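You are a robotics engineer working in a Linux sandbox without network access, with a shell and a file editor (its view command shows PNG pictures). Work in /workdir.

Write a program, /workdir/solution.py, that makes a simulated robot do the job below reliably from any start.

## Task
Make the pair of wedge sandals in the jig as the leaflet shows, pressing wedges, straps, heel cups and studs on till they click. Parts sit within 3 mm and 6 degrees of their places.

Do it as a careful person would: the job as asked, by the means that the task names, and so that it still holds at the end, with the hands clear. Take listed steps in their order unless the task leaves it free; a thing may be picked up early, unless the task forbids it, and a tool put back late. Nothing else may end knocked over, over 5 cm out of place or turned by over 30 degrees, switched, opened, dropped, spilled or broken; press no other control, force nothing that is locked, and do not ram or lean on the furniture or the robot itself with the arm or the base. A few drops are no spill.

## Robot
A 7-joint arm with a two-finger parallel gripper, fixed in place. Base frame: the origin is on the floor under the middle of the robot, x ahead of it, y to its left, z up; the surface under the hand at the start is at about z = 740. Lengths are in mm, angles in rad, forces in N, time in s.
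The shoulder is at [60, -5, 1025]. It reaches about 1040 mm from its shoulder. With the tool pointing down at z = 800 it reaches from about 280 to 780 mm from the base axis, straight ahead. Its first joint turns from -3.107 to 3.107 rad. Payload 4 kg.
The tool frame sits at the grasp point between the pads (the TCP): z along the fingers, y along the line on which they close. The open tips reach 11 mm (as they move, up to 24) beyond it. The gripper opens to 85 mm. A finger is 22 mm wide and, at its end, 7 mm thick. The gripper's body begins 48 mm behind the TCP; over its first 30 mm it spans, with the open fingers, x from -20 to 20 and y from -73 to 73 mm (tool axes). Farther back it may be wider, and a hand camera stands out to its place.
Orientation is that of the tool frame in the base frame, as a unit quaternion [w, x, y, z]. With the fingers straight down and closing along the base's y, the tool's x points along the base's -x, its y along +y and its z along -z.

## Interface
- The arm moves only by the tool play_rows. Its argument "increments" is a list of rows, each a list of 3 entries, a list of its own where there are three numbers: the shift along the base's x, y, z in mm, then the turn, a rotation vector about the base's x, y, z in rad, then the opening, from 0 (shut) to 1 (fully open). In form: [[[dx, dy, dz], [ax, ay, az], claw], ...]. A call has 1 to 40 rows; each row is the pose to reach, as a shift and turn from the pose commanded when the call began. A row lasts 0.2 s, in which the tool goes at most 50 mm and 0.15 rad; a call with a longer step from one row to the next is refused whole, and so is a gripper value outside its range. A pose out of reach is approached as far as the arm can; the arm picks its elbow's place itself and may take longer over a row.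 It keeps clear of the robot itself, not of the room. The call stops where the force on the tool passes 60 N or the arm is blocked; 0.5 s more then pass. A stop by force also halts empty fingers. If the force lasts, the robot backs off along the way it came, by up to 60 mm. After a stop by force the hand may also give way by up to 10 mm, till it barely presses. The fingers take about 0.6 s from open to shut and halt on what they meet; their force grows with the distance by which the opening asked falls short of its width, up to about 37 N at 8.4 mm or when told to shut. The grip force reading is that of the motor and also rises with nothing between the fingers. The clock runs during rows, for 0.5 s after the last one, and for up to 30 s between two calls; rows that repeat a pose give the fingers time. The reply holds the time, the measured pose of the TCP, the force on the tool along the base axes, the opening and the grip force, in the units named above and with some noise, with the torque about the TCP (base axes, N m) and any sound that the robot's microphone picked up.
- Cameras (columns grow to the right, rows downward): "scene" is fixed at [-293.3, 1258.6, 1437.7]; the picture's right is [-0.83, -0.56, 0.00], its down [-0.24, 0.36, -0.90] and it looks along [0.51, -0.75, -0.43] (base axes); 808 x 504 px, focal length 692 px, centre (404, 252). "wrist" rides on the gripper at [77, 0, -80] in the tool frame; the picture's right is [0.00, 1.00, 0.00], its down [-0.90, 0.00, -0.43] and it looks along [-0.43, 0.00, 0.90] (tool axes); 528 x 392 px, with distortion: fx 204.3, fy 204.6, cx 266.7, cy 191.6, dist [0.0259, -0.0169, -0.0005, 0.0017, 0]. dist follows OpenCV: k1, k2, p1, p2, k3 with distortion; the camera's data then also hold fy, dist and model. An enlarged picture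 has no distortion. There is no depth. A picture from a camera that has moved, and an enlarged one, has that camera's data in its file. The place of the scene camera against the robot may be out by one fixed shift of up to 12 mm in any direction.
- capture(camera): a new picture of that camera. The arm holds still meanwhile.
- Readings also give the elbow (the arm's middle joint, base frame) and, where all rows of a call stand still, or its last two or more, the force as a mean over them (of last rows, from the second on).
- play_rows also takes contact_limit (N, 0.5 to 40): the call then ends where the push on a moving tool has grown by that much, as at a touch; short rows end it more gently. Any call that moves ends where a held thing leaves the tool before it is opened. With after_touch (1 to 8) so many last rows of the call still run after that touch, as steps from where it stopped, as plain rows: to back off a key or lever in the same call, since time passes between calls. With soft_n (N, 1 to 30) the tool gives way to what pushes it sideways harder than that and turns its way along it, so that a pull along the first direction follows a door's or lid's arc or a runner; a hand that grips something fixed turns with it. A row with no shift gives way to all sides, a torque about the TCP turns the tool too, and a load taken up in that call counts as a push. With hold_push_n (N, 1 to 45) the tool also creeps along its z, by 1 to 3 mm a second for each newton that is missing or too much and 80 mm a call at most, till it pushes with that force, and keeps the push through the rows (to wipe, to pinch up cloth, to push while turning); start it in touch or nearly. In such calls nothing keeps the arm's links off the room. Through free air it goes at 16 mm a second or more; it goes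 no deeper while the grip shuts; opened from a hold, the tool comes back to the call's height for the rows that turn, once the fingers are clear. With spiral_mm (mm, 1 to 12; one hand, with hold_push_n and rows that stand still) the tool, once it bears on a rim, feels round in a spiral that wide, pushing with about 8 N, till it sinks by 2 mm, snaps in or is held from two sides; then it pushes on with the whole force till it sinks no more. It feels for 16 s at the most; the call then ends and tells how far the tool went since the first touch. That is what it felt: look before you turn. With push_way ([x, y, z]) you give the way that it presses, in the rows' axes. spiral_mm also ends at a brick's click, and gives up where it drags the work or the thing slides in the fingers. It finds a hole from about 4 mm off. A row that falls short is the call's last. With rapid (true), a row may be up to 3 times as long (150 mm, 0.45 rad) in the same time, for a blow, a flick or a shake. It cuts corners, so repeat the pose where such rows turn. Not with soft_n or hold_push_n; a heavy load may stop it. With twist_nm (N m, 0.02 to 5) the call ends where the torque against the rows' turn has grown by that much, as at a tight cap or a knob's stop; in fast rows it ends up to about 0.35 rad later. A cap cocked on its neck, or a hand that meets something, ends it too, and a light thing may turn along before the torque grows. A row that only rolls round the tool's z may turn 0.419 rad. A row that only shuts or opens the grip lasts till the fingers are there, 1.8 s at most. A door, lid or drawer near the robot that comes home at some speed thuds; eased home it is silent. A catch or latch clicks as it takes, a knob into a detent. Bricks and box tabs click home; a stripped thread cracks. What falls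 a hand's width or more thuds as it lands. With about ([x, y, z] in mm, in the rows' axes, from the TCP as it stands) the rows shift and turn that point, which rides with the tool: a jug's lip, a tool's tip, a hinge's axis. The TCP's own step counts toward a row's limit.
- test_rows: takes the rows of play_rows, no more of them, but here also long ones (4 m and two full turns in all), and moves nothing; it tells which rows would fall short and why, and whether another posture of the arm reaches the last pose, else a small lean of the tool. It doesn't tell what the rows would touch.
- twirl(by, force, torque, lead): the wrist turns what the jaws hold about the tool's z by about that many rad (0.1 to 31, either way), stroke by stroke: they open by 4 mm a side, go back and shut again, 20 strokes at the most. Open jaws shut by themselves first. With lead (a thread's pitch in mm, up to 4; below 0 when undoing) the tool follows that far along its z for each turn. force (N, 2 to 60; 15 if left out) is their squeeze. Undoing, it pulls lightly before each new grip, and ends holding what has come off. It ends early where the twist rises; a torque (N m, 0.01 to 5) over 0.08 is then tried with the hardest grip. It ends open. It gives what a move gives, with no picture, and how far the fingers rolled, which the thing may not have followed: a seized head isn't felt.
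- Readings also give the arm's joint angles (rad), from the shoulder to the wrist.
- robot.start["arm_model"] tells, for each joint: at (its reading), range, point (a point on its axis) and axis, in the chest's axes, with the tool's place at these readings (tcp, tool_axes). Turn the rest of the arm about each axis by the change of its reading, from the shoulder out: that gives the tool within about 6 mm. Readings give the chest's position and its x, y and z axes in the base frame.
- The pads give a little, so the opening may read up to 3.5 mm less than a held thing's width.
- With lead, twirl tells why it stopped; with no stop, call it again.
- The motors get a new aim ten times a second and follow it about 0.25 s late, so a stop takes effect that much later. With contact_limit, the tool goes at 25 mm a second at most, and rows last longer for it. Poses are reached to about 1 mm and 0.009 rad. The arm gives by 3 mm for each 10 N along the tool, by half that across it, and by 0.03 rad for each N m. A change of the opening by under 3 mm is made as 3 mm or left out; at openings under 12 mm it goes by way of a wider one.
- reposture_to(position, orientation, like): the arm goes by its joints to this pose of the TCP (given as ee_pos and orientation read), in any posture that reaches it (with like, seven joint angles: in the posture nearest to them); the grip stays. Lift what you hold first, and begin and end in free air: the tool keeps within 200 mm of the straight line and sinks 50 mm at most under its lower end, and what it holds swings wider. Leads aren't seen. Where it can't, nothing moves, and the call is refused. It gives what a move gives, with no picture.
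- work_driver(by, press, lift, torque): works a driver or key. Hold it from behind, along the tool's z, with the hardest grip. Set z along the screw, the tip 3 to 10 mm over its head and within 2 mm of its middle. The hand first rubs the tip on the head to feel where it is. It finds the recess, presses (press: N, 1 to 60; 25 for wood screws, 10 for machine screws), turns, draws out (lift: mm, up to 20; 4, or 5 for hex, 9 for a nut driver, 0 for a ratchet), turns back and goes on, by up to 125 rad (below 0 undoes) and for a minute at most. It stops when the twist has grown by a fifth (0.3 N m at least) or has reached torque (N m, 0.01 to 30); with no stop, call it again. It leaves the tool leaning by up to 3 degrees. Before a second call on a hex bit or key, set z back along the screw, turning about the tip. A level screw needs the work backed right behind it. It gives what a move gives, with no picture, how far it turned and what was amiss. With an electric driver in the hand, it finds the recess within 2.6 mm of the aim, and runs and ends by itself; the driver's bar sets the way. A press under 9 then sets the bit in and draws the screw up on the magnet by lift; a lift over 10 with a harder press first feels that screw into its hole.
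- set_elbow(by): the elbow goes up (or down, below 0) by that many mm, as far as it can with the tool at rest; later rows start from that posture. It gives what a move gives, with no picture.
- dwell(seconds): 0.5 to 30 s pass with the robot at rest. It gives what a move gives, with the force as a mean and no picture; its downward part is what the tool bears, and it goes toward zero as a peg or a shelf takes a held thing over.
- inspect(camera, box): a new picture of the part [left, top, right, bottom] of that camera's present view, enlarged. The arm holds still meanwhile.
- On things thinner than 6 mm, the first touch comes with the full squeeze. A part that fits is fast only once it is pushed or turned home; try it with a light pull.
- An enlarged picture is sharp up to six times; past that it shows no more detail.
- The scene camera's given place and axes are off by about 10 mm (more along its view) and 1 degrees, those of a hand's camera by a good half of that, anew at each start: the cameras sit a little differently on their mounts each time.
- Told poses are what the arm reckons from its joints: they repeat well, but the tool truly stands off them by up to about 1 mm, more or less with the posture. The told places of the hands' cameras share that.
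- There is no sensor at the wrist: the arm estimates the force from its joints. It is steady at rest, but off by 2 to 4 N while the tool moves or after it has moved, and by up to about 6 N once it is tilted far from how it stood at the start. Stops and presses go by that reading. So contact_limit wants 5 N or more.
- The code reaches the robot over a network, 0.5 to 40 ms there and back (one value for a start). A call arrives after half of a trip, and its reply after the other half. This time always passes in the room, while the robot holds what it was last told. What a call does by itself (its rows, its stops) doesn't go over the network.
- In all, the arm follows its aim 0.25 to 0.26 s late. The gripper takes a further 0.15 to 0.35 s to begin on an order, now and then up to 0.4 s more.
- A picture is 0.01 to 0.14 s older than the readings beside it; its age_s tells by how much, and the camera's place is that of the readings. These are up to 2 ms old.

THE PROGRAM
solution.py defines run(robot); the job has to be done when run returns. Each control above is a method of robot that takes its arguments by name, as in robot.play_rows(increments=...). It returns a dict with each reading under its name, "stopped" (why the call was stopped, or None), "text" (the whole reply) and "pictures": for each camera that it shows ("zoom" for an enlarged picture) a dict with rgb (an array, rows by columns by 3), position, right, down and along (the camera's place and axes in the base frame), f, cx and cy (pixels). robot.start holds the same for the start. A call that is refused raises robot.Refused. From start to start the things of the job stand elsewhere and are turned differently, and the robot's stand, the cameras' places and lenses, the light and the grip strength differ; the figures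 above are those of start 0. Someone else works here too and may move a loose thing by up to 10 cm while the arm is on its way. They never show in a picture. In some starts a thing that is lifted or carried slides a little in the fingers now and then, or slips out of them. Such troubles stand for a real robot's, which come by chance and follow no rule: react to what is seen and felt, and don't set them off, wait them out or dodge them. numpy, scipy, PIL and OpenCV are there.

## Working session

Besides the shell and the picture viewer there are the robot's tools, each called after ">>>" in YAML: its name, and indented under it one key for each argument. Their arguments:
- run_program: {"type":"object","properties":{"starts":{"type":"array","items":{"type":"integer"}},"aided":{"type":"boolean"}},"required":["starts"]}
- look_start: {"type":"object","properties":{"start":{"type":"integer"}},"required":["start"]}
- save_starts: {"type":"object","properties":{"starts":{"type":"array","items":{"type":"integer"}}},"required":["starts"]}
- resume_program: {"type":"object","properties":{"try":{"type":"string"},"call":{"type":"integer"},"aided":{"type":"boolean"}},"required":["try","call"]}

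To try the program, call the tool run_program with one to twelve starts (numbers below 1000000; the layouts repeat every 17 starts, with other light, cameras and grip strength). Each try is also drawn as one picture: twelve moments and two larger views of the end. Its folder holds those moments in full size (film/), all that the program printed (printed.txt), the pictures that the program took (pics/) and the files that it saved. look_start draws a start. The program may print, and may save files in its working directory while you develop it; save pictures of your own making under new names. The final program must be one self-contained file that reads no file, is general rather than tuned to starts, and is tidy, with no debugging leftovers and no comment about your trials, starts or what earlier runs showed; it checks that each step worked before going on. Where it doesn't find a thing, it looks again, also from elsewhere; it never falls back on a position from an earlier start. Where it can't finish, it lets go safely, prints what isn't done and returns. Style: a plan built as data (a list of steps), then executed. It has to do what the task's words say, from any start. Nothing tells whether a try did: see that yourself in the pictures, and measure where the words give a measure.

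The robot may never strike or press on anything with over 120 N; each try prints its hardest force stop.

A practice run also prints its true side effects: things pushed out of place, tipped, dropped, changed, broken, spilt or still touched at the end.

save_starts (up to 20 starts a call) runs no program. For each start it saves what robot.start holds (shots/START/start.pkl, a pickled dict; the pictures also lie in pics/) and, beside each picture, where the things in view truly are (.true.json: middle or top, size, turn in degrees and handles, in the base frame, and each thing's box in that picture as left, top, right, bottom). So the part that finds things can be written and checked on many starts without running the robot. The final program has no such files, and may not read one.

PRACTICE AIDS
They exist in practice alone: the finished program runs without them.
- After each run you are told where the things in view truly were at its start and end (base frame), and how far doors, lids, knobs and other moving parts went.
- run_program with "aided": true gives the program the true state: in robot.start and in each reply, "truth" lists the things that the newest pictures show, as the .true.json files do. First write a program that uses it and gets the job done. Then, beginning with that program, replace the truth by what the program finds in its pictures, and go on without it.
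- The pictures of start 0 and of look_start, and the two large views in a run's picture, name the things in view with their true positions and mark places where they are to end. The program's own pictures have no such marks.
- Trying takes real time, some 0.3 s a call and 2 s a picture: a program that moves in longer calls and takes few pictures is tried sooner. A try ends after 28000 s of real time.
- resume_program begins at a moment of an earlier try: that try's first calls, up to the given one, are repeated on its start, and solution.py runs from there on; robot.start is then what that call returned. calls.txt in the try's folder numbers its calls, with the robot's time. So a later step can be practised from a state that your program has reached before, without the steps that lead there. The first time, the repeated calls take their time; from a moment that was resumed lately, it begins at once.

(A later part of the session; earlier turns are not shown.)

```bash
cd /workdir; cat src/a_geometry.py src/b_mesh.py src/c_parts.py
```

```text
"""Makes the pair of wedge sandals in the jig, in the order of the leaflet.

Every part is a small 3D model that is fitted to the edges in enlarged pictures of the
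wrist camera. Lengths are in mm, angles in rad, poses are 4 x 4 matrices in the base frame.
"""
from typing import NamedTuple

import cv2
import numpy as np
from scipy import ndimage
from scipy.optimize import least_squares
from scipy.spatial import cKDTree
from scipy.spatial.transform import Rotation, Slerp

# ------------------------------------------------------------------------------ geometry

UP = np.array([0.0, 0.0, 1.0])


def unit(v):
    v = np.asarray(v, float)
    return v / np.maximum(np.linalg.norm(v, axis=-1, keepdims=True), 1e-12)


def wrap(angle):
    return (angle + np.pi) % (2 * np.pi) - np.pi


def frame(rotation=None, position=(0, 0, 0)):
    pose = np.eye(4)
    if rotation is not None:
        pose[:3, :3] = rotation
    pose[:3, 3] = position
    return pose


def shift(x=0.0, y=0.0, z=0.0):
    return frame(None, (x, y, z))


def turn(x=0.0, y=0.0, z=0.0):
    return frame(cv2.Rodrigues(np.array([x, y, z], float))[0])


def nudge(step):
    """The pose for a shift (first three numbers) and a rotation vector (last three)."""
    return shift(*step[:3]) @ turn(*step[3:])


def inverse(pose):
    return frame(pose[:3, :3].T, -pose[:3, :3].T @ pose[:3, 3])


def apply(pose, points):
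    return np.asarray(points, float) @ pose[:3, :3].T + pose[:3, 3]


def rotation_vector(pose):
    return Rotation.from_matrix(pose[:3, :3]).as_rotvec()


def difference(a, b):
    """Distance and angle between two poses."""
    return np.linalg.norm(a[:3, 3] - b[:3, 3]), np.linalg.norm(rotation_vector(inverse(a) @ b))


def heading(pose):
    return np.arctan2(pose[1, 0], pose[0, 0])


def align(a, b):
    """The shortest turn that takes direction a to direction b."""
    axis = np.cross(unit(a), unit(b))
    return turn(*unit(axis) * np.arctan2(np.linalg.norm(axis), unit(a) @ unit(b)))


# -------------------------------------------------------------------------------- meshes


def area_normal(ring):
    return unit(np.cross(ring, np.roll(ring, -1, 0)).sum(0))


def cap(ring):
    """Triangles that fill a nearly flat polygon, cut off ear by ear."""
    normal, left, triangles = area_normal(ring), np.array(ring), []
    while len(left) > 2:
        corners = np.stack([np.roll(left, 1, 0), left, np.roll(left, -1, 0)], 1)
        inward = np.cross(normal, np.roll(corners, -1, 1) - corners)
        depth = inward @ left.T - (inward * corners).sum(2)[..., None]
        bulging = (inward[:, 0] * (corners[:, 2] - corners[:, 1])).sum(1) > 1e-9
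        blocked = ~bulging | (depth > 1e-9).all(1).any(1)
        ear = np.argmin(np.linalg.norm(corners[:, 0] - corners[:, 2], axis=1) + 1e4 * blocked)
        triangles.append(corners[ear])
        left = np.delete(left, ear, 0)
    return np.array(triangles)


class Mesh:
    """Triangles, and edges as (start, end, normal of one face, normal of the other)."""

    def __init__(self, triangles, edges):
        self.triangles, self.edges = triangles, edges

    def __add__(self, other):
        return Mesh(np.vstack([self.triangles, other.triangles]),
                    np.vstack([self.edges, other.edges]))

    def moved(self, pose):
        """The mesh under any affine map, mirrors and shears included."""
        triangles = apply(pose, self.triangles)
        normals = unit(self.edges[:, 2:] @ np.linalg.inv(pose[:3, :3]))
        return Mesh(triangles if np.linalg.det(pose) > 0 else triangles[:, ::-1],
                    np.concatenate([apply(pose, self.edges[:, :2]), normals], 1))

    def without_edges(self):
        return Mesh(self.triangles, self.edges[:0])


def joined(meshes):
    return sum(meshes[1:], meshes[0])


def loft(rings):
    """The solid through closed rings of equally many points."""
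    rings = np.array(rings, float)
    if area_normal(rings[0]) @ (rings[1] - rings[0]).mean(0) < 0:
        rings = rings[:, ::-1]
    ahead = np.roll(rings, -1, 1)
    a, b, c, d = rings[:-1], ahead[:-1], ahead[1:], rings[1:]
    sides = unit(np.cross(c - a, d - b))
    ends = np.array([-area_normal(rings[0]), area_normal(rings[-1])])[:, None] + 0 * sides[:1]
    bands = np.concatenate([ends[:1], sides, ends[1:]])
    around = np.stack([rings, ahead, bands[:-1], bands[1:]], 2)
    along = np.stack([a, d, np.roll(sides, 1, 1), sides], 2)
    walls = np.stack([np.stack([a, b, c], 2), np.stack([a, c, d], 2)]).reshape(-1, 3, 3)
    return Mesh(np.vstack([walls, cap(rings[0][::-1]), cap(rings[-1])]),
                np.vstack([around.reshape(-1, 4, 3), along.reshape(-1, 4, 3)]))


def level(outline, z):
    return np.c_[outline, np.zeros(len(outline)) + z]


def inset(outline, by):
    """A counter-clockwise outline with its corners drawn in."""
    along = unit(np.roll(outline, -1, 0) - outline)
    after = np.c_[-along[:, 1], along[:, 0]]
    before = np.roll(after, 1, 0)
    mitre = (before + after) / np.maximum(1 + (before * after).sum(1), 0.5)[:, None]
    return outline + mitre * np.reshape(by, (-1, 1))


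def prism(outline, bottom, top, bevel=0.0):
    rings = [level(outline, bottom), level(outline, top - bevel)]
    return loft(rings + ([level(inset(outline, bevel), top)] if np.any(bevel) else []))


def circle(radius, sides=20):
    angle = np.arange(sides) * 2 * np.pi / sides
    return np.c_[np.cos(angle), np.sin(angle)] * radius


def rectangle(x0, x1, y0, y1):
    return np.array([[x0, y0], [x1, y0], [x1, y1], [x0, y1]], float)


def lathe(profile, sides=20):
    return loft([level(circle(radius, sides), z) for radius, z in profile])


def marking(outline, z):
    """A closed line on a level face: a print, or the rim of a hole."""
    ring = level(outline, z)
    up = np.tile(UP, (len(ring), 1))
    return Mesh(np.zeros((0, 3, 3)), np.stack([ring, np.roll(ring, -1, 0), up, 0 * up], 1))


def arch(span, height, rise, width, thickness, bevel):
    """A band that stands on two legs at z = 0, spans x and is wide along y."""
    angle = np.linspace(0, np.pi, 21)
    a, b = (span - thickness) / 2, rise - thickness / 2
    path = np.c_[a * np.cos(angle), 0 * angle, height - rise + b * np.sin(angle)]
    outward = unit(np.c_[b * np.cos(angle), 0 * angle, a * np.sin(angle)])
    path = np.vstack([[a, 0, 0], path, [-a, 0, 0]])
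    outward = np.vstack([outward[0], outward, outward[-1]])
    t, w = thickness / 2, width / 2
    half = np.array([[t, bevel - w], [t, w - bevel], [t - bevel, w], [bevel - t, w]])
    section = np.vstack([half, -half]) if bevel else rectangle(-t, t, -w, w)
    return loft(path[:, None] + outward[:, None] * section[:, :1] + section[:, 1:] * [0, 1, 0])



# --------------------------------------------------------------------------------- parts
# Frame of the left sandal: x to its right, y to the toe, z up. The right one is its mirror.

MIRROR = np.diag([-1.0, 1, 1, 1])
SIDES = {"left": np.eye(4), "right": MIRROR}
SOLE = np.array([
    1.1, -116.0, 6.4, -114.8, 11.5, -112.8, 16.3, -109.8, 20.5, -105.7, 23.4, -101.1, 25.1,
    -95.9, 26.6, -89.4, 27.5, -82.3, 27.2, -73.8, 26.2, -62.4, 24.7, -49.1, 22.5, -36.5, 21.1,
    -27.3, 21.0, -18.7, 21.9, -9.0, 23.4, 1.5, 24.9, 9.3, 28.5, 17.3, 33.4, 27.9, 35.9, 36.5,
    38.4, 46.6, 39.9, 55.7, 40.4, 65.0, 40.3, 74.8, 39.3, 83.2, 37.4, 90.4, 34.7, 97.5, 31.8,
    103.2, 28.0, 108.2, 22.8, 112.1, 17.8, 114.5, 12.7, 116.1, 8.0, 116.0, 2.9, 115.2, -3.1,
    112.7, -9.5, 109.2, -15.7, 104.6, -21.6, 99.2, -26.6, 92.9, -30.8, 86.3, -34.0, 79.2, -36.9,
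    70.7, -39.2, 61.7, -40.3, 54.0, -40.4, 45.8, -39.4, 35.1, -38.2, 24.2, -35.5, 11.9, -33.4,
    -0.4, -31.8, -12.5, -31.3, -22.1, -31.2, -37.4, -31.2, -51.8, -31.5, -67.2, -31.9, -79.4,
    -31.3, -87.5, -29.7, -94.8, -27.8, -100.8, -24.7, -105.8, -20.3, -110.0, -15.0, -113.3,
    -9.9, -115.1, -4.1, -116.0]).reshape(-1, 2)
SOLE_PINS = (-2.65, -61.9), (-1.84, 35.9)
SOLE_IN_JIG = shift(x=-57.75)
JIG_PINS = ((-59.9, -120.5), (-92.1, -94.85), (-27.6, -94.85), (-91.8, 89.8), (-15.25, 89.8),
            (-47.9, 120.4))
JIG_THICKNESS = 10.2
NOTCHES = (((-44.33, -23.42, 17.66), (3.6, 22.46, 20.88), (57.43, 80.37, 34.16)),
           ((-44.33, -23.42, -26.85), (3.6, 22.46, -30.21), (45.51, 68.36, -32.84)))
NOTCH_FLOOR, HEEL_LEDGE = 7.52, 25.62
HEEL_CENTRE, HEEL_RADIUS, HEEL_END = (-2.15, -86.84), 23.54, -75.86
TOE_SKEW = 0.171
RACK_TABS = ((-135.5, 8.1), (-135.5, -20), (-64.6, 20.1), (-64.6, -7.8), (-22.6, 12), (-22.6, -12),
             (32.3, 12), (32.3, -12), (75.7, 13), (75.7, -13), (124.1, 13), (124.1, -13))


def jig_mesh():
    pins = [lathe([(4, 0), (4, 3.83), (1.9, 7.16)], 12).moved(shift(*at)) for at in JIG_PINS]
    clamp = prism(rectangle(-143, -121.2, -59, -39), -JIG_THICKNESS, 0).without_edges()
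    half = joined([marking(SOLE, 0).moved(SOLE_IN_JIG), clamp] + pins)
    letter = np.array([[-75, 34.1], [-43.6, 34.1], [-43.6, 41], [-66.1, 41], [-66.1, 76.1], [-75, 76.1]])
    board = prism(rectangle(-121.14, 121.14, -129.24, 128.9), -JIG_THICKNESS, 0)
    return board + half + half.moved(MIRROR) + marking(letter, 0)


def outsole_mesh():
    pin = lathe([(3.5, 8), (3.5, 22), (1.45, 25)], 16)
    return joined([prism(SOLE, 0.6, 8, 0.8)] + [pin.moved(shift(*at)) for at in SOLE_PINS])


def midsole_mesh():
    return joined([prism(SOLE, 0.6, 9, 0.8)] + [marking(circle(3.78) + at, 9) for at in SOLE_PINS])


def wedge_mesh():
    """A base plate, a ledge for the heel cup and the notched, sloping body."""
    toe = np.argmax(SOLE[:, 1])
    flanks = SOLE[:toe + 1], np.vstack([SOLE[:1], SOLE[:toe - 1:-1]])
    rims, ledges = [], []
    for flank, notches in zip(flanks, NOTCHES):
        def edge(y):
            return np.interp(y, flank[:, 1], flank[:, 0]), y, 1
        rim, last = [edge(HEEL_END)], HEEL_END
        for start, end, wall in notches:
            rim += [(x, y, 1) for x, y in flank if last + 2 < y < start - 2]
            rim += [edge(start), (wall, start, 0), (wall, end, 0), edge(end)]
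            last = end
        rims.append(rim + [(x, y, 1) for x, y in flank if y > last + 2])
        ledges.append([(x, y) for x, y in flank if y < HEEL_END - 2] + [edge(HEEL_END + 1)[:2]])
    arc = -circle(HEEL_RADIUS, 28)[:15] + HEEL_CENTRE
    core = level(np.vstack([[arc[0, 0], HEEL_END], arc, [arc[-1, 0], HEEL_END]]), 0)
    plan = np.vstack([core, rims[0], rims[1][-2::-1]])
    outline, bevel = plan[:, :2], 1.22 * plan[:, 2]
    fall = np.clip((outline[:, 1] + 70.04) / 114.48, 0, 1)
    top = 35.64 - 18.08 * fall ** 2 * (3 - 2 * fall)
    face = inset(outline, bevel)
    corner = (bevel > 0) & (np.roll(bevel, 1) * np.roll(bevel, -1) == 0)
    face[corner] = outline[corner] - np.sign(outline[corner]) * [1.22, 0]
    body = loft([level(outline, 0.76), level(outline, top - bevel - 0.01), level(face, top)])
    ledge = inset(np.array(ledges[1][:0:-1] + ledges[0]), 0.08)
    return body + prism(inset(SOLE, 0.08), 0.8, NOTCH_FLOOR) + prism(ledge, 3, HEEL_LEDGE)


def toe_strap_mesh():
    skew = np.eye(4)
    skew[1, 0] = TOE_SKEW
    post = lathe([(2.33, 44), (2.33, 62.25), (0.95, 64.2)], 16)
    collar = lathe([(7.94, 43.1), (7.94, 44.75)])
    return arch(75.4, 43.6, 31.7, 22.05, 3.75, 0.5).moved(skew) + collar + post


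def heel_cup_mesh():
    return arch(55.6, 37.7, 27.75, 41.9, 3.84, 0.5).moved(shift(0, 9.95, 20.95) @ turn(x=np.pi / 2))


def flower_mesh(petals, at, length, width, waist, top, hub, hub_top):
    oval = circle(1, 14) * [width, length]
    petal = loft([level(oval * size + [0, at], z) for size, z in ((0.78, 0), (1, waist), (0.8, top))])
    ring = joined([petal.moved(turn(z=2 * np.pi * k / petals)) for k in range(petals)])
    return ring + prism(circle(hub, 24), 0, hub_top) + marking(circle(2.93), hub_top)


def stud_mesh():
    return lathe([(7.45, 0), (7.45, 8.82), (5.83, 11.79), (3, 12.8)], 24)


def rack_mesh():
    tabs = [prism(rectangle(-6.9, 6.9, -1.7, 1.7) + at, 4.1, 13) for at in RACK_TABS]
    return joined([prism(rectangle(-151.65, 151.65, -26.8, 26.8), 0, 4.1)] + tabs)


def slab(x0, x1, y0, y1, height):
    """A box in small facets, so that a camera close by still sees most of them whole."""
    corners = rectangle(x0, x1, y0, y1)
    outline = np.vstack([np.linspace(a, b, 5)[:-1] for a, b in zip(corners, np.roll(corners, -1, 0))])
    return loft([level(outline, z) for z in np.linspace(0, height, 5)])


def leaflet_mesh():
    return slab(-210, 210, 0, 4, 298).moved(shift(z=3) @ turn(x=-0.54))


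def cloud(mesh):
    """Points on the surface, about a millimetre apart."""
    random = np.random.default_rng(0)
    a, b, c = mesh.triangles.transpose(1, 0, 2)
    area = np.linalg.norm(np.cross(b - a, c - a), axis=1)
    chosen = random.choice(len(a), min(int(area.sum() / 2), 100000), p=area / area.sum())
    faces = (random.dirichlet([1, 1, 1], len(chosen))[..., None] * mesh.triangles[chosen]).sum(1)
    start, along = mesh.edges[:, 0], mesh.edges[:, 1] - mesh.edges[:, 0]
    count = np.ceil(np.linalg.norm(along, axis=1) / 1.5).astype(int)
    share = np.concatenate([np.arange(n) / n for n in count if n])[:, None]
    return np.vstack([faces, np.repeat(start, count, 0) + np.repeat(along, count, 0) * share])


def thinned(points, spacing):
    cells = np.floor(points / spacing) @ 4096.0 ** np.arange(points.shape[1])
    return points[np.unique(cells, return_index=True)[1]]


class Pinch(NamedTuple):
    """The pads close along `axis` on what lies within `reach` of `point`, `depth` from their tips."""
    point: tuple
    axis: tuple
    reach: float
    depth: float
    price: float = 0.0
    to_seat: bool = True


class Kind:
    """A sort of thing.

    turns: in how many turns about its z it looks the same. downs: which of its directions
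    may point down when it rests. pinches: the ways to hold it.
    """

    def __init__(self, name, mesh, colour, count=2, turns=1, downs=(-UP,), pinches=()):
        self.name, self.mesh, self.colour, self.count = name, mesh, colour, count
        self.downs, self.pinches = unit(downs), pinches
        self.symmetries = [turn(z=2 * np.pi * k / turns) for k in range(turns)]
        self.points = cloud(mesh)
        self.corners = np.unique(mesh.triangles.reshape(-1, 3).round(3), axis=0)
        self.centre = (self.corners.min(0) + self.corners.max(0)) / 2
        if turns > 1:
            self.centre[:2] = 0
        self.radius = np.linalg.norm(self.corners - self.centre, axis=1).max()
        self.area = min(4 * len(thinned(apply(align(down, -UP), self.points)[:, :2], 2))
                        for down in self.downs)

    def standing(self, rotation, spot):
        """The pose with this rotation, its centre over the spot and its lowest point as high."""
        x, y, _ = apply(rotation, self.centre)
        return shift(*spot - np.array([x, y, apply(rotation, self.corners)[:, 2].min()])) @ rotation

    def resting(self, pose, floor):
        """The pose of rest on the floor that is nearest to this one."""
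        downs = np.vstack([apply(pose @ s, self.downs) - pose[:3, 3] for s in self.symmetries])
        rotation = align(downs[np.argmin(downs[:, 2])], -UP) @ frame(pose[:3, :3])
        return self.standing(rotation, [*apply(pose, self.centre)[:2], floor])


def sole_pinches(z, depth):
    places = (-20, 0), (-34, 1), (-8, 1.5), (-52, 2), (-70, 4), (62, 5)
    return [Pinch((0, y, z), (1, 0, 0), 50, depth, price) for y, price in places]


def wall_pinches(span, height, rise, skew=0.0):
    """Pinches on the wall of an arch, all along it."""
    a, b, angle = span / 2 - 2, rise - 2, np.linspace(0, np.pi, 13)
    spots = [(a * np.cos(t), height - rise + b * np.sin(t), b * np.cos(t), a * np.sin(t)) for t in angle]
    spots += [(x, z, x, 0) for x in (a, -a) for z in np.arange(8, height - rise - 4, 14)]
    return [Pinch((x, skew * x, z), (dx, 0, dz), 9, 4, 2.5, False) for x, z, dx, dz in spots]


def strap(name, mesh, colour, span, height, rise, grips, skew=0.0):
    pinches = [Pinch((0, 0, z), (1, 0, 0), 50, 4, price) for z, price in grips]
    pinches += wall_pinches(span, height, rise, skew)
    return Kind(name, mesh, colour, 2 - bool(skew), 2, (-UP, (skew, -1, 0)), pinches)


def flower(name, colour, petals, *shape):
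    angles = np.arange(2 * petals) * np.pi / (2 * petals)
    pinches = [Pinch((0, 0, shape[3]), (np.cos(a), np.sin(a), 0), 30, 2.6, 1.5 * (k % 2 == petals % 2), k % 2 != petals % 2)
               for k, a in enumerate(angles + np.pi / 2)]
    return Kind(name, flower_mesh(petals, *shape), colour, 2, petals, pinches=pinches)


def heel_cup():
    upright = shift(0, 9.95, 34) @ turn(x=np.pi / 2)
    walls = [p._replace(point=apply(upright, p.point), axis=upright[:3, :3] @ p.axis, depth=12)
             for p in wall_pinches(55.6, 37.7, 27.75)]
    across = [Pinch((0, 2, 26), (1, 0, 0), 50, 8), Pinch((0, 2, 34), (1, 0, 0), 50, 5, 1)]
    return Kind("heel cup", heel_cup_mesh(), "brown", pinches=across + walls)


def catalogue():
    kinds = [
        Kind("jig", jig_mesh(), "wood", 1),
        Kind("leaflet", leaflet_mesh(), "pale", 1),
        Kind("box", slab(-159, 159, -97, 97, 110), "pale", 1, 2),
        strap("narrow strap", arch(59.7, 58.7, 31.87, 18.07, 3.86, 0.5), "pale", 59.7, 58.7, 31.87, ((23, 0), (13, 1))),
        strap("instep strap", arch(53.15, 79.7, 31.87, 19.96, 3.8, 0.5), "brown", 53.15, 79.7, 31.87, ((38, 0), (24, 1), (10, 2))),
        heel_cup(),
        flower("large flower", "pink", 7, 14.69, 8.31, 6.93, 3.25, 5.8, 9.63, 6.79),
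        flower("small flower", "pale", 6, 9.94, 5.63, 4.71, 2.56, 5.12, 6.53, 6.12),
        Kind("stud", stud_mesh(), "brass", 2, 12,
             pinches=[Pinch((0, 0, 6), (*axis, 0), 20, 3.5) for axis in circle(1, 12)[:6]]),
    ]
    for side, mirror in SIDES.items():
        kinds += [
            Kind(f"{side} rack", rack_mesh().moved(mirror), "wood", 1),
            Kind(f"{side} outsole", outsole_mesh().moved(mirror), "black", 1, pinches=sole_pinches(5, 3.5)),
            Kind(f"{side} midsole", midsole_mesh().moved(mirror), "pale", 1, pinches=sole_pinches(5, 3.5)),
            Kind(f"{side} wedge", wedge_mesh().moved(mirror), "wood", 1, pinches=sole_pinches(12, 8)),
            strap(f"{side} toe strap", toe_strap_mesh().moved(mirror), "red", 75.4, 43.6, 31.7, ((15.7, 0), (9, 1)),
                  TOE_SKEW * mirror[0, 0]),
        ]
    return {kind.name: kind for kind in kinds}


KINDS = catalogue()
```

```bash
cd /workdir; cat src/d_vision.py src/e_scene.py
```

```text
# -------------------------------------------------------------------------------- vision

CONTRASTS = np.array([[1 / 3, 0.9, 0], [1 / 3, -0.9, -0.9], [1 / 3, 0, 0.9]], np.float32) / 120
TINTS = np.array([[1, -0.5, 1 / 3], [0, 1, 1 / 3], [-1, -0.5, 1 / 3]], np.float32)
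COLOURS = {  # ranges of warmth, greenness and brightness, as logs against the blue table
    "table": ((-0.12, 0.14), (-0.06, 0.05), (-0.9, 0.45)),
    "black": ((0.3, 0.55), (-0.07, 0.04), (-1.3, -0.35)),
    "pale": ((0.36, 0.68), (-0.05, 0.07), (-0.45, 1.2)),
    "wood": ((0.76, 1.12), (-0.02, 0.1), (-0.8, 0.7)),
    "brown": ((1.0, 1.8), (-0.05, 0.12), (-1.3, 0.35)),
    "red": ((0.9, 2.2), (-1.1, -0.33), (-1.6, 0.1)),
    "pink": ((0.6, 1.0), (-0.42, -0.17), (-0.5, 0.7)),
    "brass": ((0.85, 2.0), (0.14, 0.4), (-1.2, 0.8)),
}
COLOUR_BLUR = np.array([0.1, 0.04, 0.2], np.float32)
FREE = np.array([8, 8, 8, 0.3, 0.3, 0.3])
FLAT = np.array([8, 8, 0.3, 0.003, 0.003, 0.3])


def paint(shape, triangles):
    """The mask of those triangles, given in pixels, that face the viewer."""
    mask = np.zeros(shape, np.uint8)
    a, b = triangles[:, 1] - triangles[:, 0], triangles[:, 2] - triangles[:, 0]
    facing = triangles[a[:, 0] * b[:, 1] < a[:, 1] * b[:, 0]]
    for triangle in np.round(facing * 8).astype(np.int32):
        cv2.fillConvexPoly(mask, triangle, 1, cv2.LINE_8, 3)
    return mask


def grown(mask, by):
    size = 2 * int(round(by)) + 1
    return cv2.dilate(mask, cv2.getStructuringElement(cv2.MORPH_ELLIPSE, (size, size)))


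def hidden(points, triangles):
    """Which points lie behind any of the triangles, all in the camera's frame."""
    rays = (points[:, :2] / points[:, 2:]).astype(np.float32)
    triangles = triangles[triangles[..., 2].min(1) > 10]
    flat = (triangles[..., :2] / triangles[..., 2:]).astype(np.float32)
    low, high = flat.min(1), flat.max(1)
    keep = (low < rays.max(0)).all(1) & (high > rays.min(0)).all(1)
    keep[keep] = np.linalg.det(triangles[keep]) < -1e-3
    triangles, low, high = triangles[keep], low[keep], high[keep]
    u, v = rays[:, :1], rays[:, 1:]
    i, k = np.nonzero((u > low[:, 0]) & (u < high[:, 0]) & (v > low[:, 1]) & (v < high[:, 1]))
    shares = np.einsum("ni,nij->nj", points[i], np.linalg.inv(triangles)[k])
    behind = np.zeros(len(points), bool)
    behind[i[(shares >= 0).all(1) & (shares.sum(1) > 1.0003)]] = True
    return behind


class Thing:
    """Something at a pose. support: the share of its edges that a picture bore out."""

    def __init__(self, kind, pose, support=1.0, seen=1.0, information=None):
        self.kind, self.pose = kind, pose
        self.support, self.seen, self.information = support, seen, information

    @property
    def centre(self):
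        return apply(self.pose, self.kind.centre)

    @property
    def triangles(self):
        return apply(self.pose, self.kind.mesh.triangles)


class View:
    """A picture without distortion, its camera's pose and the fingers in front of it."""

    def __init__(self, picture, pose, fingers, blue):
        self.pose, self.fingers, self.f = pose, fingers, picture["f"]
        self.middle = np.array([picture["cx"], picture["cy"]]) - 0.5
        rgb = cv2.GaussianBlur(picture["rgb"].astype(np.float32), (0, 0), 0.7)
        self.shape, self.contrast = rgb.shape[:2], rgb @ CONTRASTS
        tint = np.log(rgb + 6) @ TINTS
        self.open = grown(self.silhouette(fingers), self.f / 60) == 0
        table = (abs(tint - blue) < [0.12, 0.06, 0.8]).all(2) & self.open
        self.blue = np.median(tint[table], 0) if table.mean() > 0.04 else blue
        self.tint, self.likenesses = tint - self.blue, {}

    def pixels(self, points):
        local = apply(inverse(self.pose), points)
        return local[..., :2] / np.maximum(local[..., 2:], 1) * self.f + self.middle

    def inside(self, pixels, margin=3):
        return ((pixels > margin) & (pixels < np.array(self.shape[::-1]) - 1 - margin)).all(-1)

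    def on_level(self, pixels, z):
        rays = level((pixels - self.middle) / self.f, 1) @ self.pose[:3, :3].T
        return self.pose[:3, 3] + rays * (z - self.pose[2, 3]) / np.minimum(rays[:, 2:], -0.1)

    def grain(self, point):
        """The size of a pixel at this point."""
        return max(apply(inverse(self.pose), point)[2], 30) / self.f

    def silhouette(self, triangles):
        ahead = apply(inverse(self.pose), triangles)[..., 2].min(1) > 10
        return paint(self.shape, self.pixels(triangles[ahead]))

    def likeness(self, colour):
        if colour not in self.likenesses:
            low, high = np.array(COLOURS[colour], np.float32).T
            excess = (self.tint - np.clip(self.tint, low, high)) / COLOUR_BLUR
            self.likenesses[colour] = np.exp(-(excess ** 2).sum(2)).astype(np.float32)
        return self.likenesses[colour]

    def edges(self, kind, pose, screens):
        """Points along the edges that should show, with their directions, in the thing's frame.

        Also tells for each which way is outward, if it is on the outline, and what share
        of the edges is neither out of the picture nor behind the screens.
        """
        eye = apply(inverse(pose), self.pose[:3, 3])
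        start, end, one, other = kind.mesh.edges.transpose(1, 0, 2)
        front, front_too = [(normal * (eye - start)).sum(1) > 0 for normal in (one, other)]
        crease = ((one * other).sum(1) < 0.35) | (abs((one - other) @ pose[2, :3]) > 0.5)
        shown = np.flatnonzero((front != front_too) | (front & crease))
        length = np.linalg.norm(np.cross((end - start)[shown], unit(eye - start[shown])), axis=1)
        run = np.cumsum(length)
        spacing = max(3 * self.grain(apply(pose, kind.centre)), run[-1] / 700)
        at = np.arange(spacing / 2, run[-1], spacing)
        k = np.searchsorted(run, at)
        i = shown[k]
        points = end[i] + (start - end)[i] * ((run[k] - at) / length[k])[:, None]
        outward = (one + other)[i] * ((front != front_too) & other.any(1))[i, None]
        local = inverse(self.pose) @ pose
        own = ~hidden(apply(local, points), apply(local, kind.mesh.triangles))
        covered = hidden(apply(local, points), apply(inverse(self.pose), np.vstack([self.fingers, *screens])))
        keep = own & ~covered & self.inside(self.pixels(apply(pose, points)))
        return points[keep], unit(end - start)[i][keep], outward[keep], keep.sum() / max(own.sum(), 1)

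    def nearest_edges(self, pixels, across, reach):
        """How far along `across` each pixel is from an edge in the picture, and how sure that is."""
        steps = np.arange(-np.ceil(reach) - 1.5, np.ceil(reach) + 1.6, 0.5)
        sideways = np.array([-1.3, 0, 1.3])[:, None, None, None] * (across[:, ::-1] * [1, -1])[:, None]
        grid = (pixels[:, None] + across[:, None] * steps[:, None] + sideways).astype(np.float32)
        left, centre, right = [cv2.remap(self.contrast, lane, None, cv2.INTER_LINEAR,
                                         borderMode=cv2.BORDER_REPLICATE) for lane in grid]
        profile = (left + centre + right) / 3
        slope = np.linalg.norm(profile[:, 2:] - profile[:, :-2], axis=2)
        peaks = (slope[:, 1:-1] >= slope[:, 2:]) & (slope[:, 1:-1] > slope[:, :-2])
        best = np.argmax(peaks * np.sqrt(slope[:, 1:-1]) * np.exp(-(steps[2:-2] / reach) ** 2), 1)
        row = np.arange(len(best))
        before, peak, after = (slope[row, best + k] for k in range(3))
        offset = steps[best + 2] + 0.25 * (before - after) / np.minimum(before - 2 * peak + after, -1e-6)
        askew = np.linalg.norm((left - right)[row, best + 2], axis=1) / 2.6
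        return offset, peaks[row, best] * np.clip((peak - 1.2 * askew - 0.008) / 0.025, 0, 1)

    def fit(self, kind, guess, spread, reach, screens=()):
        """The thing as the edges show it, at most about `reach` mm from the guess.

        spread: how far it may be shifted along and turned about the base's axes.
        """
        pose, moved, camera = guess, np.zeros(7), self.pose
        grain = self.grain(apply(guess, kind.centre))
        prior = np.diag(1 / np.r_[spread, 0.25 * grain] ** 2)
        finest = max(0.4, 1.5 * grain)
        for step, span in enumerate([*np.geomspace(max(reach, finest), finest, 6), finest]):
            if step % 3 == 0:
                points, directions, outward, seen = self.edges(kind, pose, screens)
                if len(points) < 8:
                    return Thing(kind, guess, 0, seen)
            world = apply(pose, points)
            pixels = self.pixels(world)
            along = unit(self.pixels(apply(pose, points + 0.1 * directions)) - pixels)
            across = along[:, ::-1] * [1, -1]
            offset, sure = self.nearest_edges(pixels, across, max(span / grain, 2))
            found = (pixels + across * offset[:, None] - self.middle) / self.f
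            planes = unit(np.c_[across, -(across * found).sum(1)]) @ camera[:3, :3].T
            centre = apply(pose, kind.centre)
            swelling = np.sign((planes * (outward @ pose[:3, :3].T)).sum(1))
            error = ((world - camera[:3, 3]) * planes).sum(1) + swelling * moved[6]
            jacobian = np.c_[planes, np.cross(world - centre, planes), swelling]
            scale = 0.45 * span
            weight = sure / (1 + (error / scale) ** 2) ** 2 / (2 * scale) ** 2
            information = jacobian.T @ (jacobian * weight[:, None]) + prior
            change = -np.linalg.solve(information, jacobian.T @ (weight * error) + prior @ moved)
            moved += change
            pose = shift(*centre) @ nudge(change[:6]) @ shift(*-centre) @ pose
        support = np.mean(sure * np.exp(-(error / (0.6 * finest)) ** 2))
        return Thing(kind, pose, support, seen, np.linalg.inv(np.linalg.inv(information)[:6, :6]))

    def filling(self, thing, screens=()):
        """What share of the thing's visible surface has its colour."""
        local = inverse(self.pose)
        points = apply(thing.pose, thing.kind.points[::max(len(thing.kind.points) // 400, 1)])
        covered = hidden(apply(local, points), apply(local, np.vstack([self.fingers, *screens])))
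        pixels = self.pixels(points)
        u, v = np.round(pixels[self.inside(pixels, 0) & ~covered]).astype(int).T
        return self.likeness(thing.kind.colour)[v, u].mean() if len(u) else 0.0

    def locate(self, kind, guess, floor, reach, screens=()):
        """The better of two fits: at rest on the floor, or propped up in any way."""
        flat = self.fit(kind, kind.resting(guess, floor), FLAT, reach, screens)
        if not kind.pinches:
            return flat
        free = self.fit(kind, guess, FREE, reach, screens)
        free = self.fit(kind, free.pose, FREE, reach / 2, screens)
        sunk = apply(free.pose, kind.corners)[:, 2].min() < floor - 3
        return flat if sunk or free.support < flat.support + 0.04 else free

    def guesses(self, kind, evidence, spot, reach):
        """Poses of rest near the spot, best first, by how well the silhouette covers the evidence."""
        cell, eye = max(0.8, kind.radius / 32), self.pose[:3, 3]

        def shadow(points):
            return (eye + (points - eye) * (eye[2] - spot[2]) / np.maximum(eye[2] - points[..., 2:], 40))[..., :2]

        found = []
        for down in kind.downs:
            rest = kind.standing(align(down, -UP), np.zeros(3))
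            whole = 2 * np.pi / (len(kind.symmetries) if abs(down[2]) > 0.99 else 1)
            yaws = np.linspace(0, whole, int(np.ceil(whole / 0.17)) * (1 + (kind.radius > 80)), False)
            poses = [shift(*spot) @ turn(z=yaw) @ rest for yaw in yaws]
            centre = apply(poses[0], kind.centre)
            shapes = (shadow(np.array([apply(pose, kind.mesh.triangles) for pose in poses])) - shadow(centre)) / cell
            half, slack = int(min(abs(shapes).max(), 90)) + 4, int(reach / cell) + 1
            steps = np.arange(-half - slack, half + slack + 1) * cell
            grid = np.dstack([*np.meshgrid(steps, -steps) + shadow(centre)[:, None, None], 0 * steps + 0 * steps[:, None] + spot[2]])
            patch = cv2.remap(evidence, self.pixels(grid).astype(np.float32), None, cv2.INTER_LINEAR)
            for pose, shape in zip(poses, shapes):
                body = paint((2 * half + 1,) * 2, shape * [1, -1] + half)
                kernel = (1.6 * body - 0.6 * grown(body, 3)).astype(np.float32)
                _, score, _, (u, v) = cv2.minMaxLoc(cv2.matchTemplate(patch, kernel, cv2.TM_CCORR))
                by = np.array([u - slack, slack - v]) * cell * (eye[2] - centre[2]) / (eye[2] - spot[2])
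                found.append((score / abs(kernel).sum(), shift(*by) @ pose))
        return sorted(found, key=lambda item: -item[0])

# --------------------------------------------------------------------------------- scene

TABLE = 740.0
SURE, LIKELY, FILLED = 0.7, 0.5, 0.6


class Terrain:
    """The height of everything on the table, widened by several margins."""

    MARGINS = 1, 4, 8, 22

    def __init__(self, things, floor):
        points = np.vstack([[[0, 0, floor]]] + [apply(t.pose, t.kind.points) for t in things])
        self.floor, self.origin = floor, points[:, :2].min(0) - 30
        cells = np.round(points[:, :2] - self.origin).astype(int)
        heights = np.full(cells.max(0) + 30, floor, np.float32)
        np.maximum.at(heights, tuple(cells.T), points[:, 2].astype(np.float32))
        self.heights = {}
        for margin, by in zip(self.MARGINS, np.diff(self.MARGINS, prepend=0)):
            square = np.ones((2 * by + 1,) * 2, np.uint8)
            heights = self.heights[margin] = grown(heights, by) if 1 < by < 5 else cv2.dilate(heights, square)

    def clearance(self, points, margin):
        """How far the points are above the terrain, at the least, along their last but one axis."""
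        heights = self.heights[margin]
        cells = np.clip((points[..., :2] - self.origin + 0.5).astype(int), 0, np.array(heights.shape) - 1)
        return (points[..., 2] - heights[cells[..., 0], cells[..., 1]]).min(-1)


class Scene:
    """What is known to be on the table: loose things, and the jig with what sits in it."""

    def __init__(self):
        self.loose, self.built, self.floor = [], [], TABLE

    def terrain(self, without=None):
        return Terrain([t for t in self.loose + self.built if t is not without], self.floor)

    def find(self, kind):
        return [t for t in self.loose if t.kind is kind]

    def screens(self, view, kind, pose, without=None):
        """The triangles of the things that may stand before something at this pose."""
        eye, centre = view.pose[:3, 3], apply(pose, kind.centre)
        sight = unit(centre - eye)
        return [t.triangles for t in self.loose + self.built if t is not without
                and np.linalg.norm(np.cross(t.centre - eye, sight)) < t.kind.radius + kind.radius]

    def check(self, view, kind, guess, reach, without=None):
        """Fits a guess to the view. The support is nil where the colour is not there."""
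        screens = self.screens(view, kind, guess, without)
        thing = view.locate(kind, guess, self.floor, reach, screens)
        if view.filling(thing, screens) < FILLED:
            thing.support = 0.0
        return thing

    def update(self, view, kinds):
        """Follows the known things in the view, drops those that are gone and adds new ones."""
        doubted = []
        for thing in list(self.loose):
            if view.inside(view.pixels(apply(thing.pose, thing.kind.corners))).mean() < 0.5:
                continue
            again = self.check(view, thing.kind, thing.pose, 3, thing)
            if again.seen < max(0.5, thing.seen - 0.3):
                continue
            if again.support >= LIKELY:
                thing.pose, thing.support, thing.seen = again.pose, again.support, again.seen
            if again.support < SURE and thing.kind.pinches:
                self.loose.remove(thing)
                doubted += [thing] if again.support else []
        found = self.discover(view, kinds)
        for thing in doubted:
            rivals = [t for t in found if overlap(t, thing)]
            if all(t.support < thing.support for t in rivals):
                self.loose = [t for t in self.loose if t not in rivals] + [thing]

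    def discover(self, view, kinds):
        """Explains patches of colour that no known thing covers, the largest kinds first."""
        table = cv2.erode((view.likeness("table") > 0.7).astype(np.uint8), np.ones((5, 5)))
        on_table = np.zeros_like(table)
        if table.any():
            cv2.fillConvexPoly(on_table, cv2.convexHull(cv2.findNonZero(table)), 1)
        masks, found = {t: grown(view.silhouette(t.triangles), 2) > 0 for t in self.loose + self.built}, []
        kinds = sorted(kinds, key=lambda kind: -kind.area)
        for colour, large in dict.fromkeys((k.colour, k.radius > 140) for k in kinds):
            failed = np.zeros(view.shape, bool)
            while True:
                known = [mask for t, mask in masks.items() if colour == "wood" or not is_board(t.kind)]
                free = view.open & ~np.any([np.zeros(view.shape, bool)] + known, 0)
                wanted = [k for k in kinds if (k.colour, k.radius > 140) == (colour, large)
                          and (k.pinches or not any(t.kind is k for t in masks))]
                patch = largest_patch(free & ~failed & (view.likeness(colour) > 0.5) & (on_table > 0))
                pixels = np.argwhere(patch)[:, ::-1]
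                area = len(pixels) and len(pixels) * view.grain(view.on_level(pixels, self.floor).mean(0)) ** 2
                wanted = [k for k in wanted if area > 0.35 * k.area]
                if not wanted:
                    break
                evidence = (2 * view.likeness(colour) - 1) * free
                thing = self.explain(view, wanted, pixels, evidence)
                if thing:
                    self.loose.append(thing)
                    found.append(thing)
                    masks[thing] = grown(view.silhouette(thing.triangles), 2) > 0
                if not thing or not (masks[thing] & patch).any():
                    failed |= patch
        return found

    def explain(self, view, kinds, pixels, evidence):
        """The thing that fits best to a patch of colour, if any fits."""
        guesses = []
        for kind in kinds:
            ground = view.on_level(pixels, self.floor + min(kind.radius / 4, 12))[:, :2]
            spot, extent = [*(ground.min(0) + ground.max(0)) / 2, self.floor], np.ptp(ground, axis=0).max()
            ranked = view.guesses(kind, evidence, spot, max(0.5 * kind.radius, (extent - kind.radius) / 2))
            centre = apply(ranked[0][1], kind.centre)[:2]
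            if np.linalg.norm(centre - spot[:2]) > 15:
                ranked = view.guesses(kind, evidence, [*centre, self.floor], 0.4 * kind.radius)
            guesses += [(score, kind, pose) for score, pose in distinct(kind, ranked)]
        best = max(score for score, _, _ in guesses)
        things = [self.check(view, kind, pose, 3 + kind.radius / 20) for score, kind, pose in guesses
                  if score > max(0.25, best - 0.3)]
        things = [t for t in things if t.support > LIKELY and t.seen > (0.55 if t.kind.pinches else 0.3)
                  and not any(overlap(t, other) for other in self.loose + self.built)]
        return max(things, key=lambda t: t.support, default=None)


def is_board(kind):
    return kind.colour == "wood" and not kind.pinches


def largest_patch(mask):
    count, labels, stats, _ = cv2.connectedComponentsWithStats(mask.astype(np.uint8))
    return mask & (labels == 1 + np.argmax(stats[1:, 4])) if count > 1 else mask


def mismatch(kind, a, b):
    """How far the points of a thing lie apart in two poses, at most, its symmetry aside."""
    corners = kind.corners[::5]
    return min(np.linalg.norm(apply(a @ s, corners) - apply(b, corners), axis=1).max() for s in kind.symmetries)


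def distinct(kind, ranked):
    """The best four of the ranked guesses that differ clearly."""
    chosen = []
    for score, pose in ranked:
        if len(chosen) < 4 and all(mismatch(kind, pose, other) > 0.25 * kind.radius for _, other in chosen):
            chosen.append((score, pose))
    return chosen


def overlap(a, b):
    """Whether two things claim the same room."""
    if np.linalg.norm(a.centre - b.centre) > a.kind.radius + b.kind.radius:
        return False
    small, large = sorted((a, b), key=lambda t: t.kind.radius)
    tree = cKDTree(apply(large.pose, large.kind.points[::1 + len(large.kind.points) // 8000]))
    points = apply(small.pose, small.kind.points[::1 + len(small.kind.points) // 300])
    return np.isfinite(tree.query(points, distance_upper_bound=2.5)[0]).mean() > (0.6 if is_board(large.kind) else 0.3)
```

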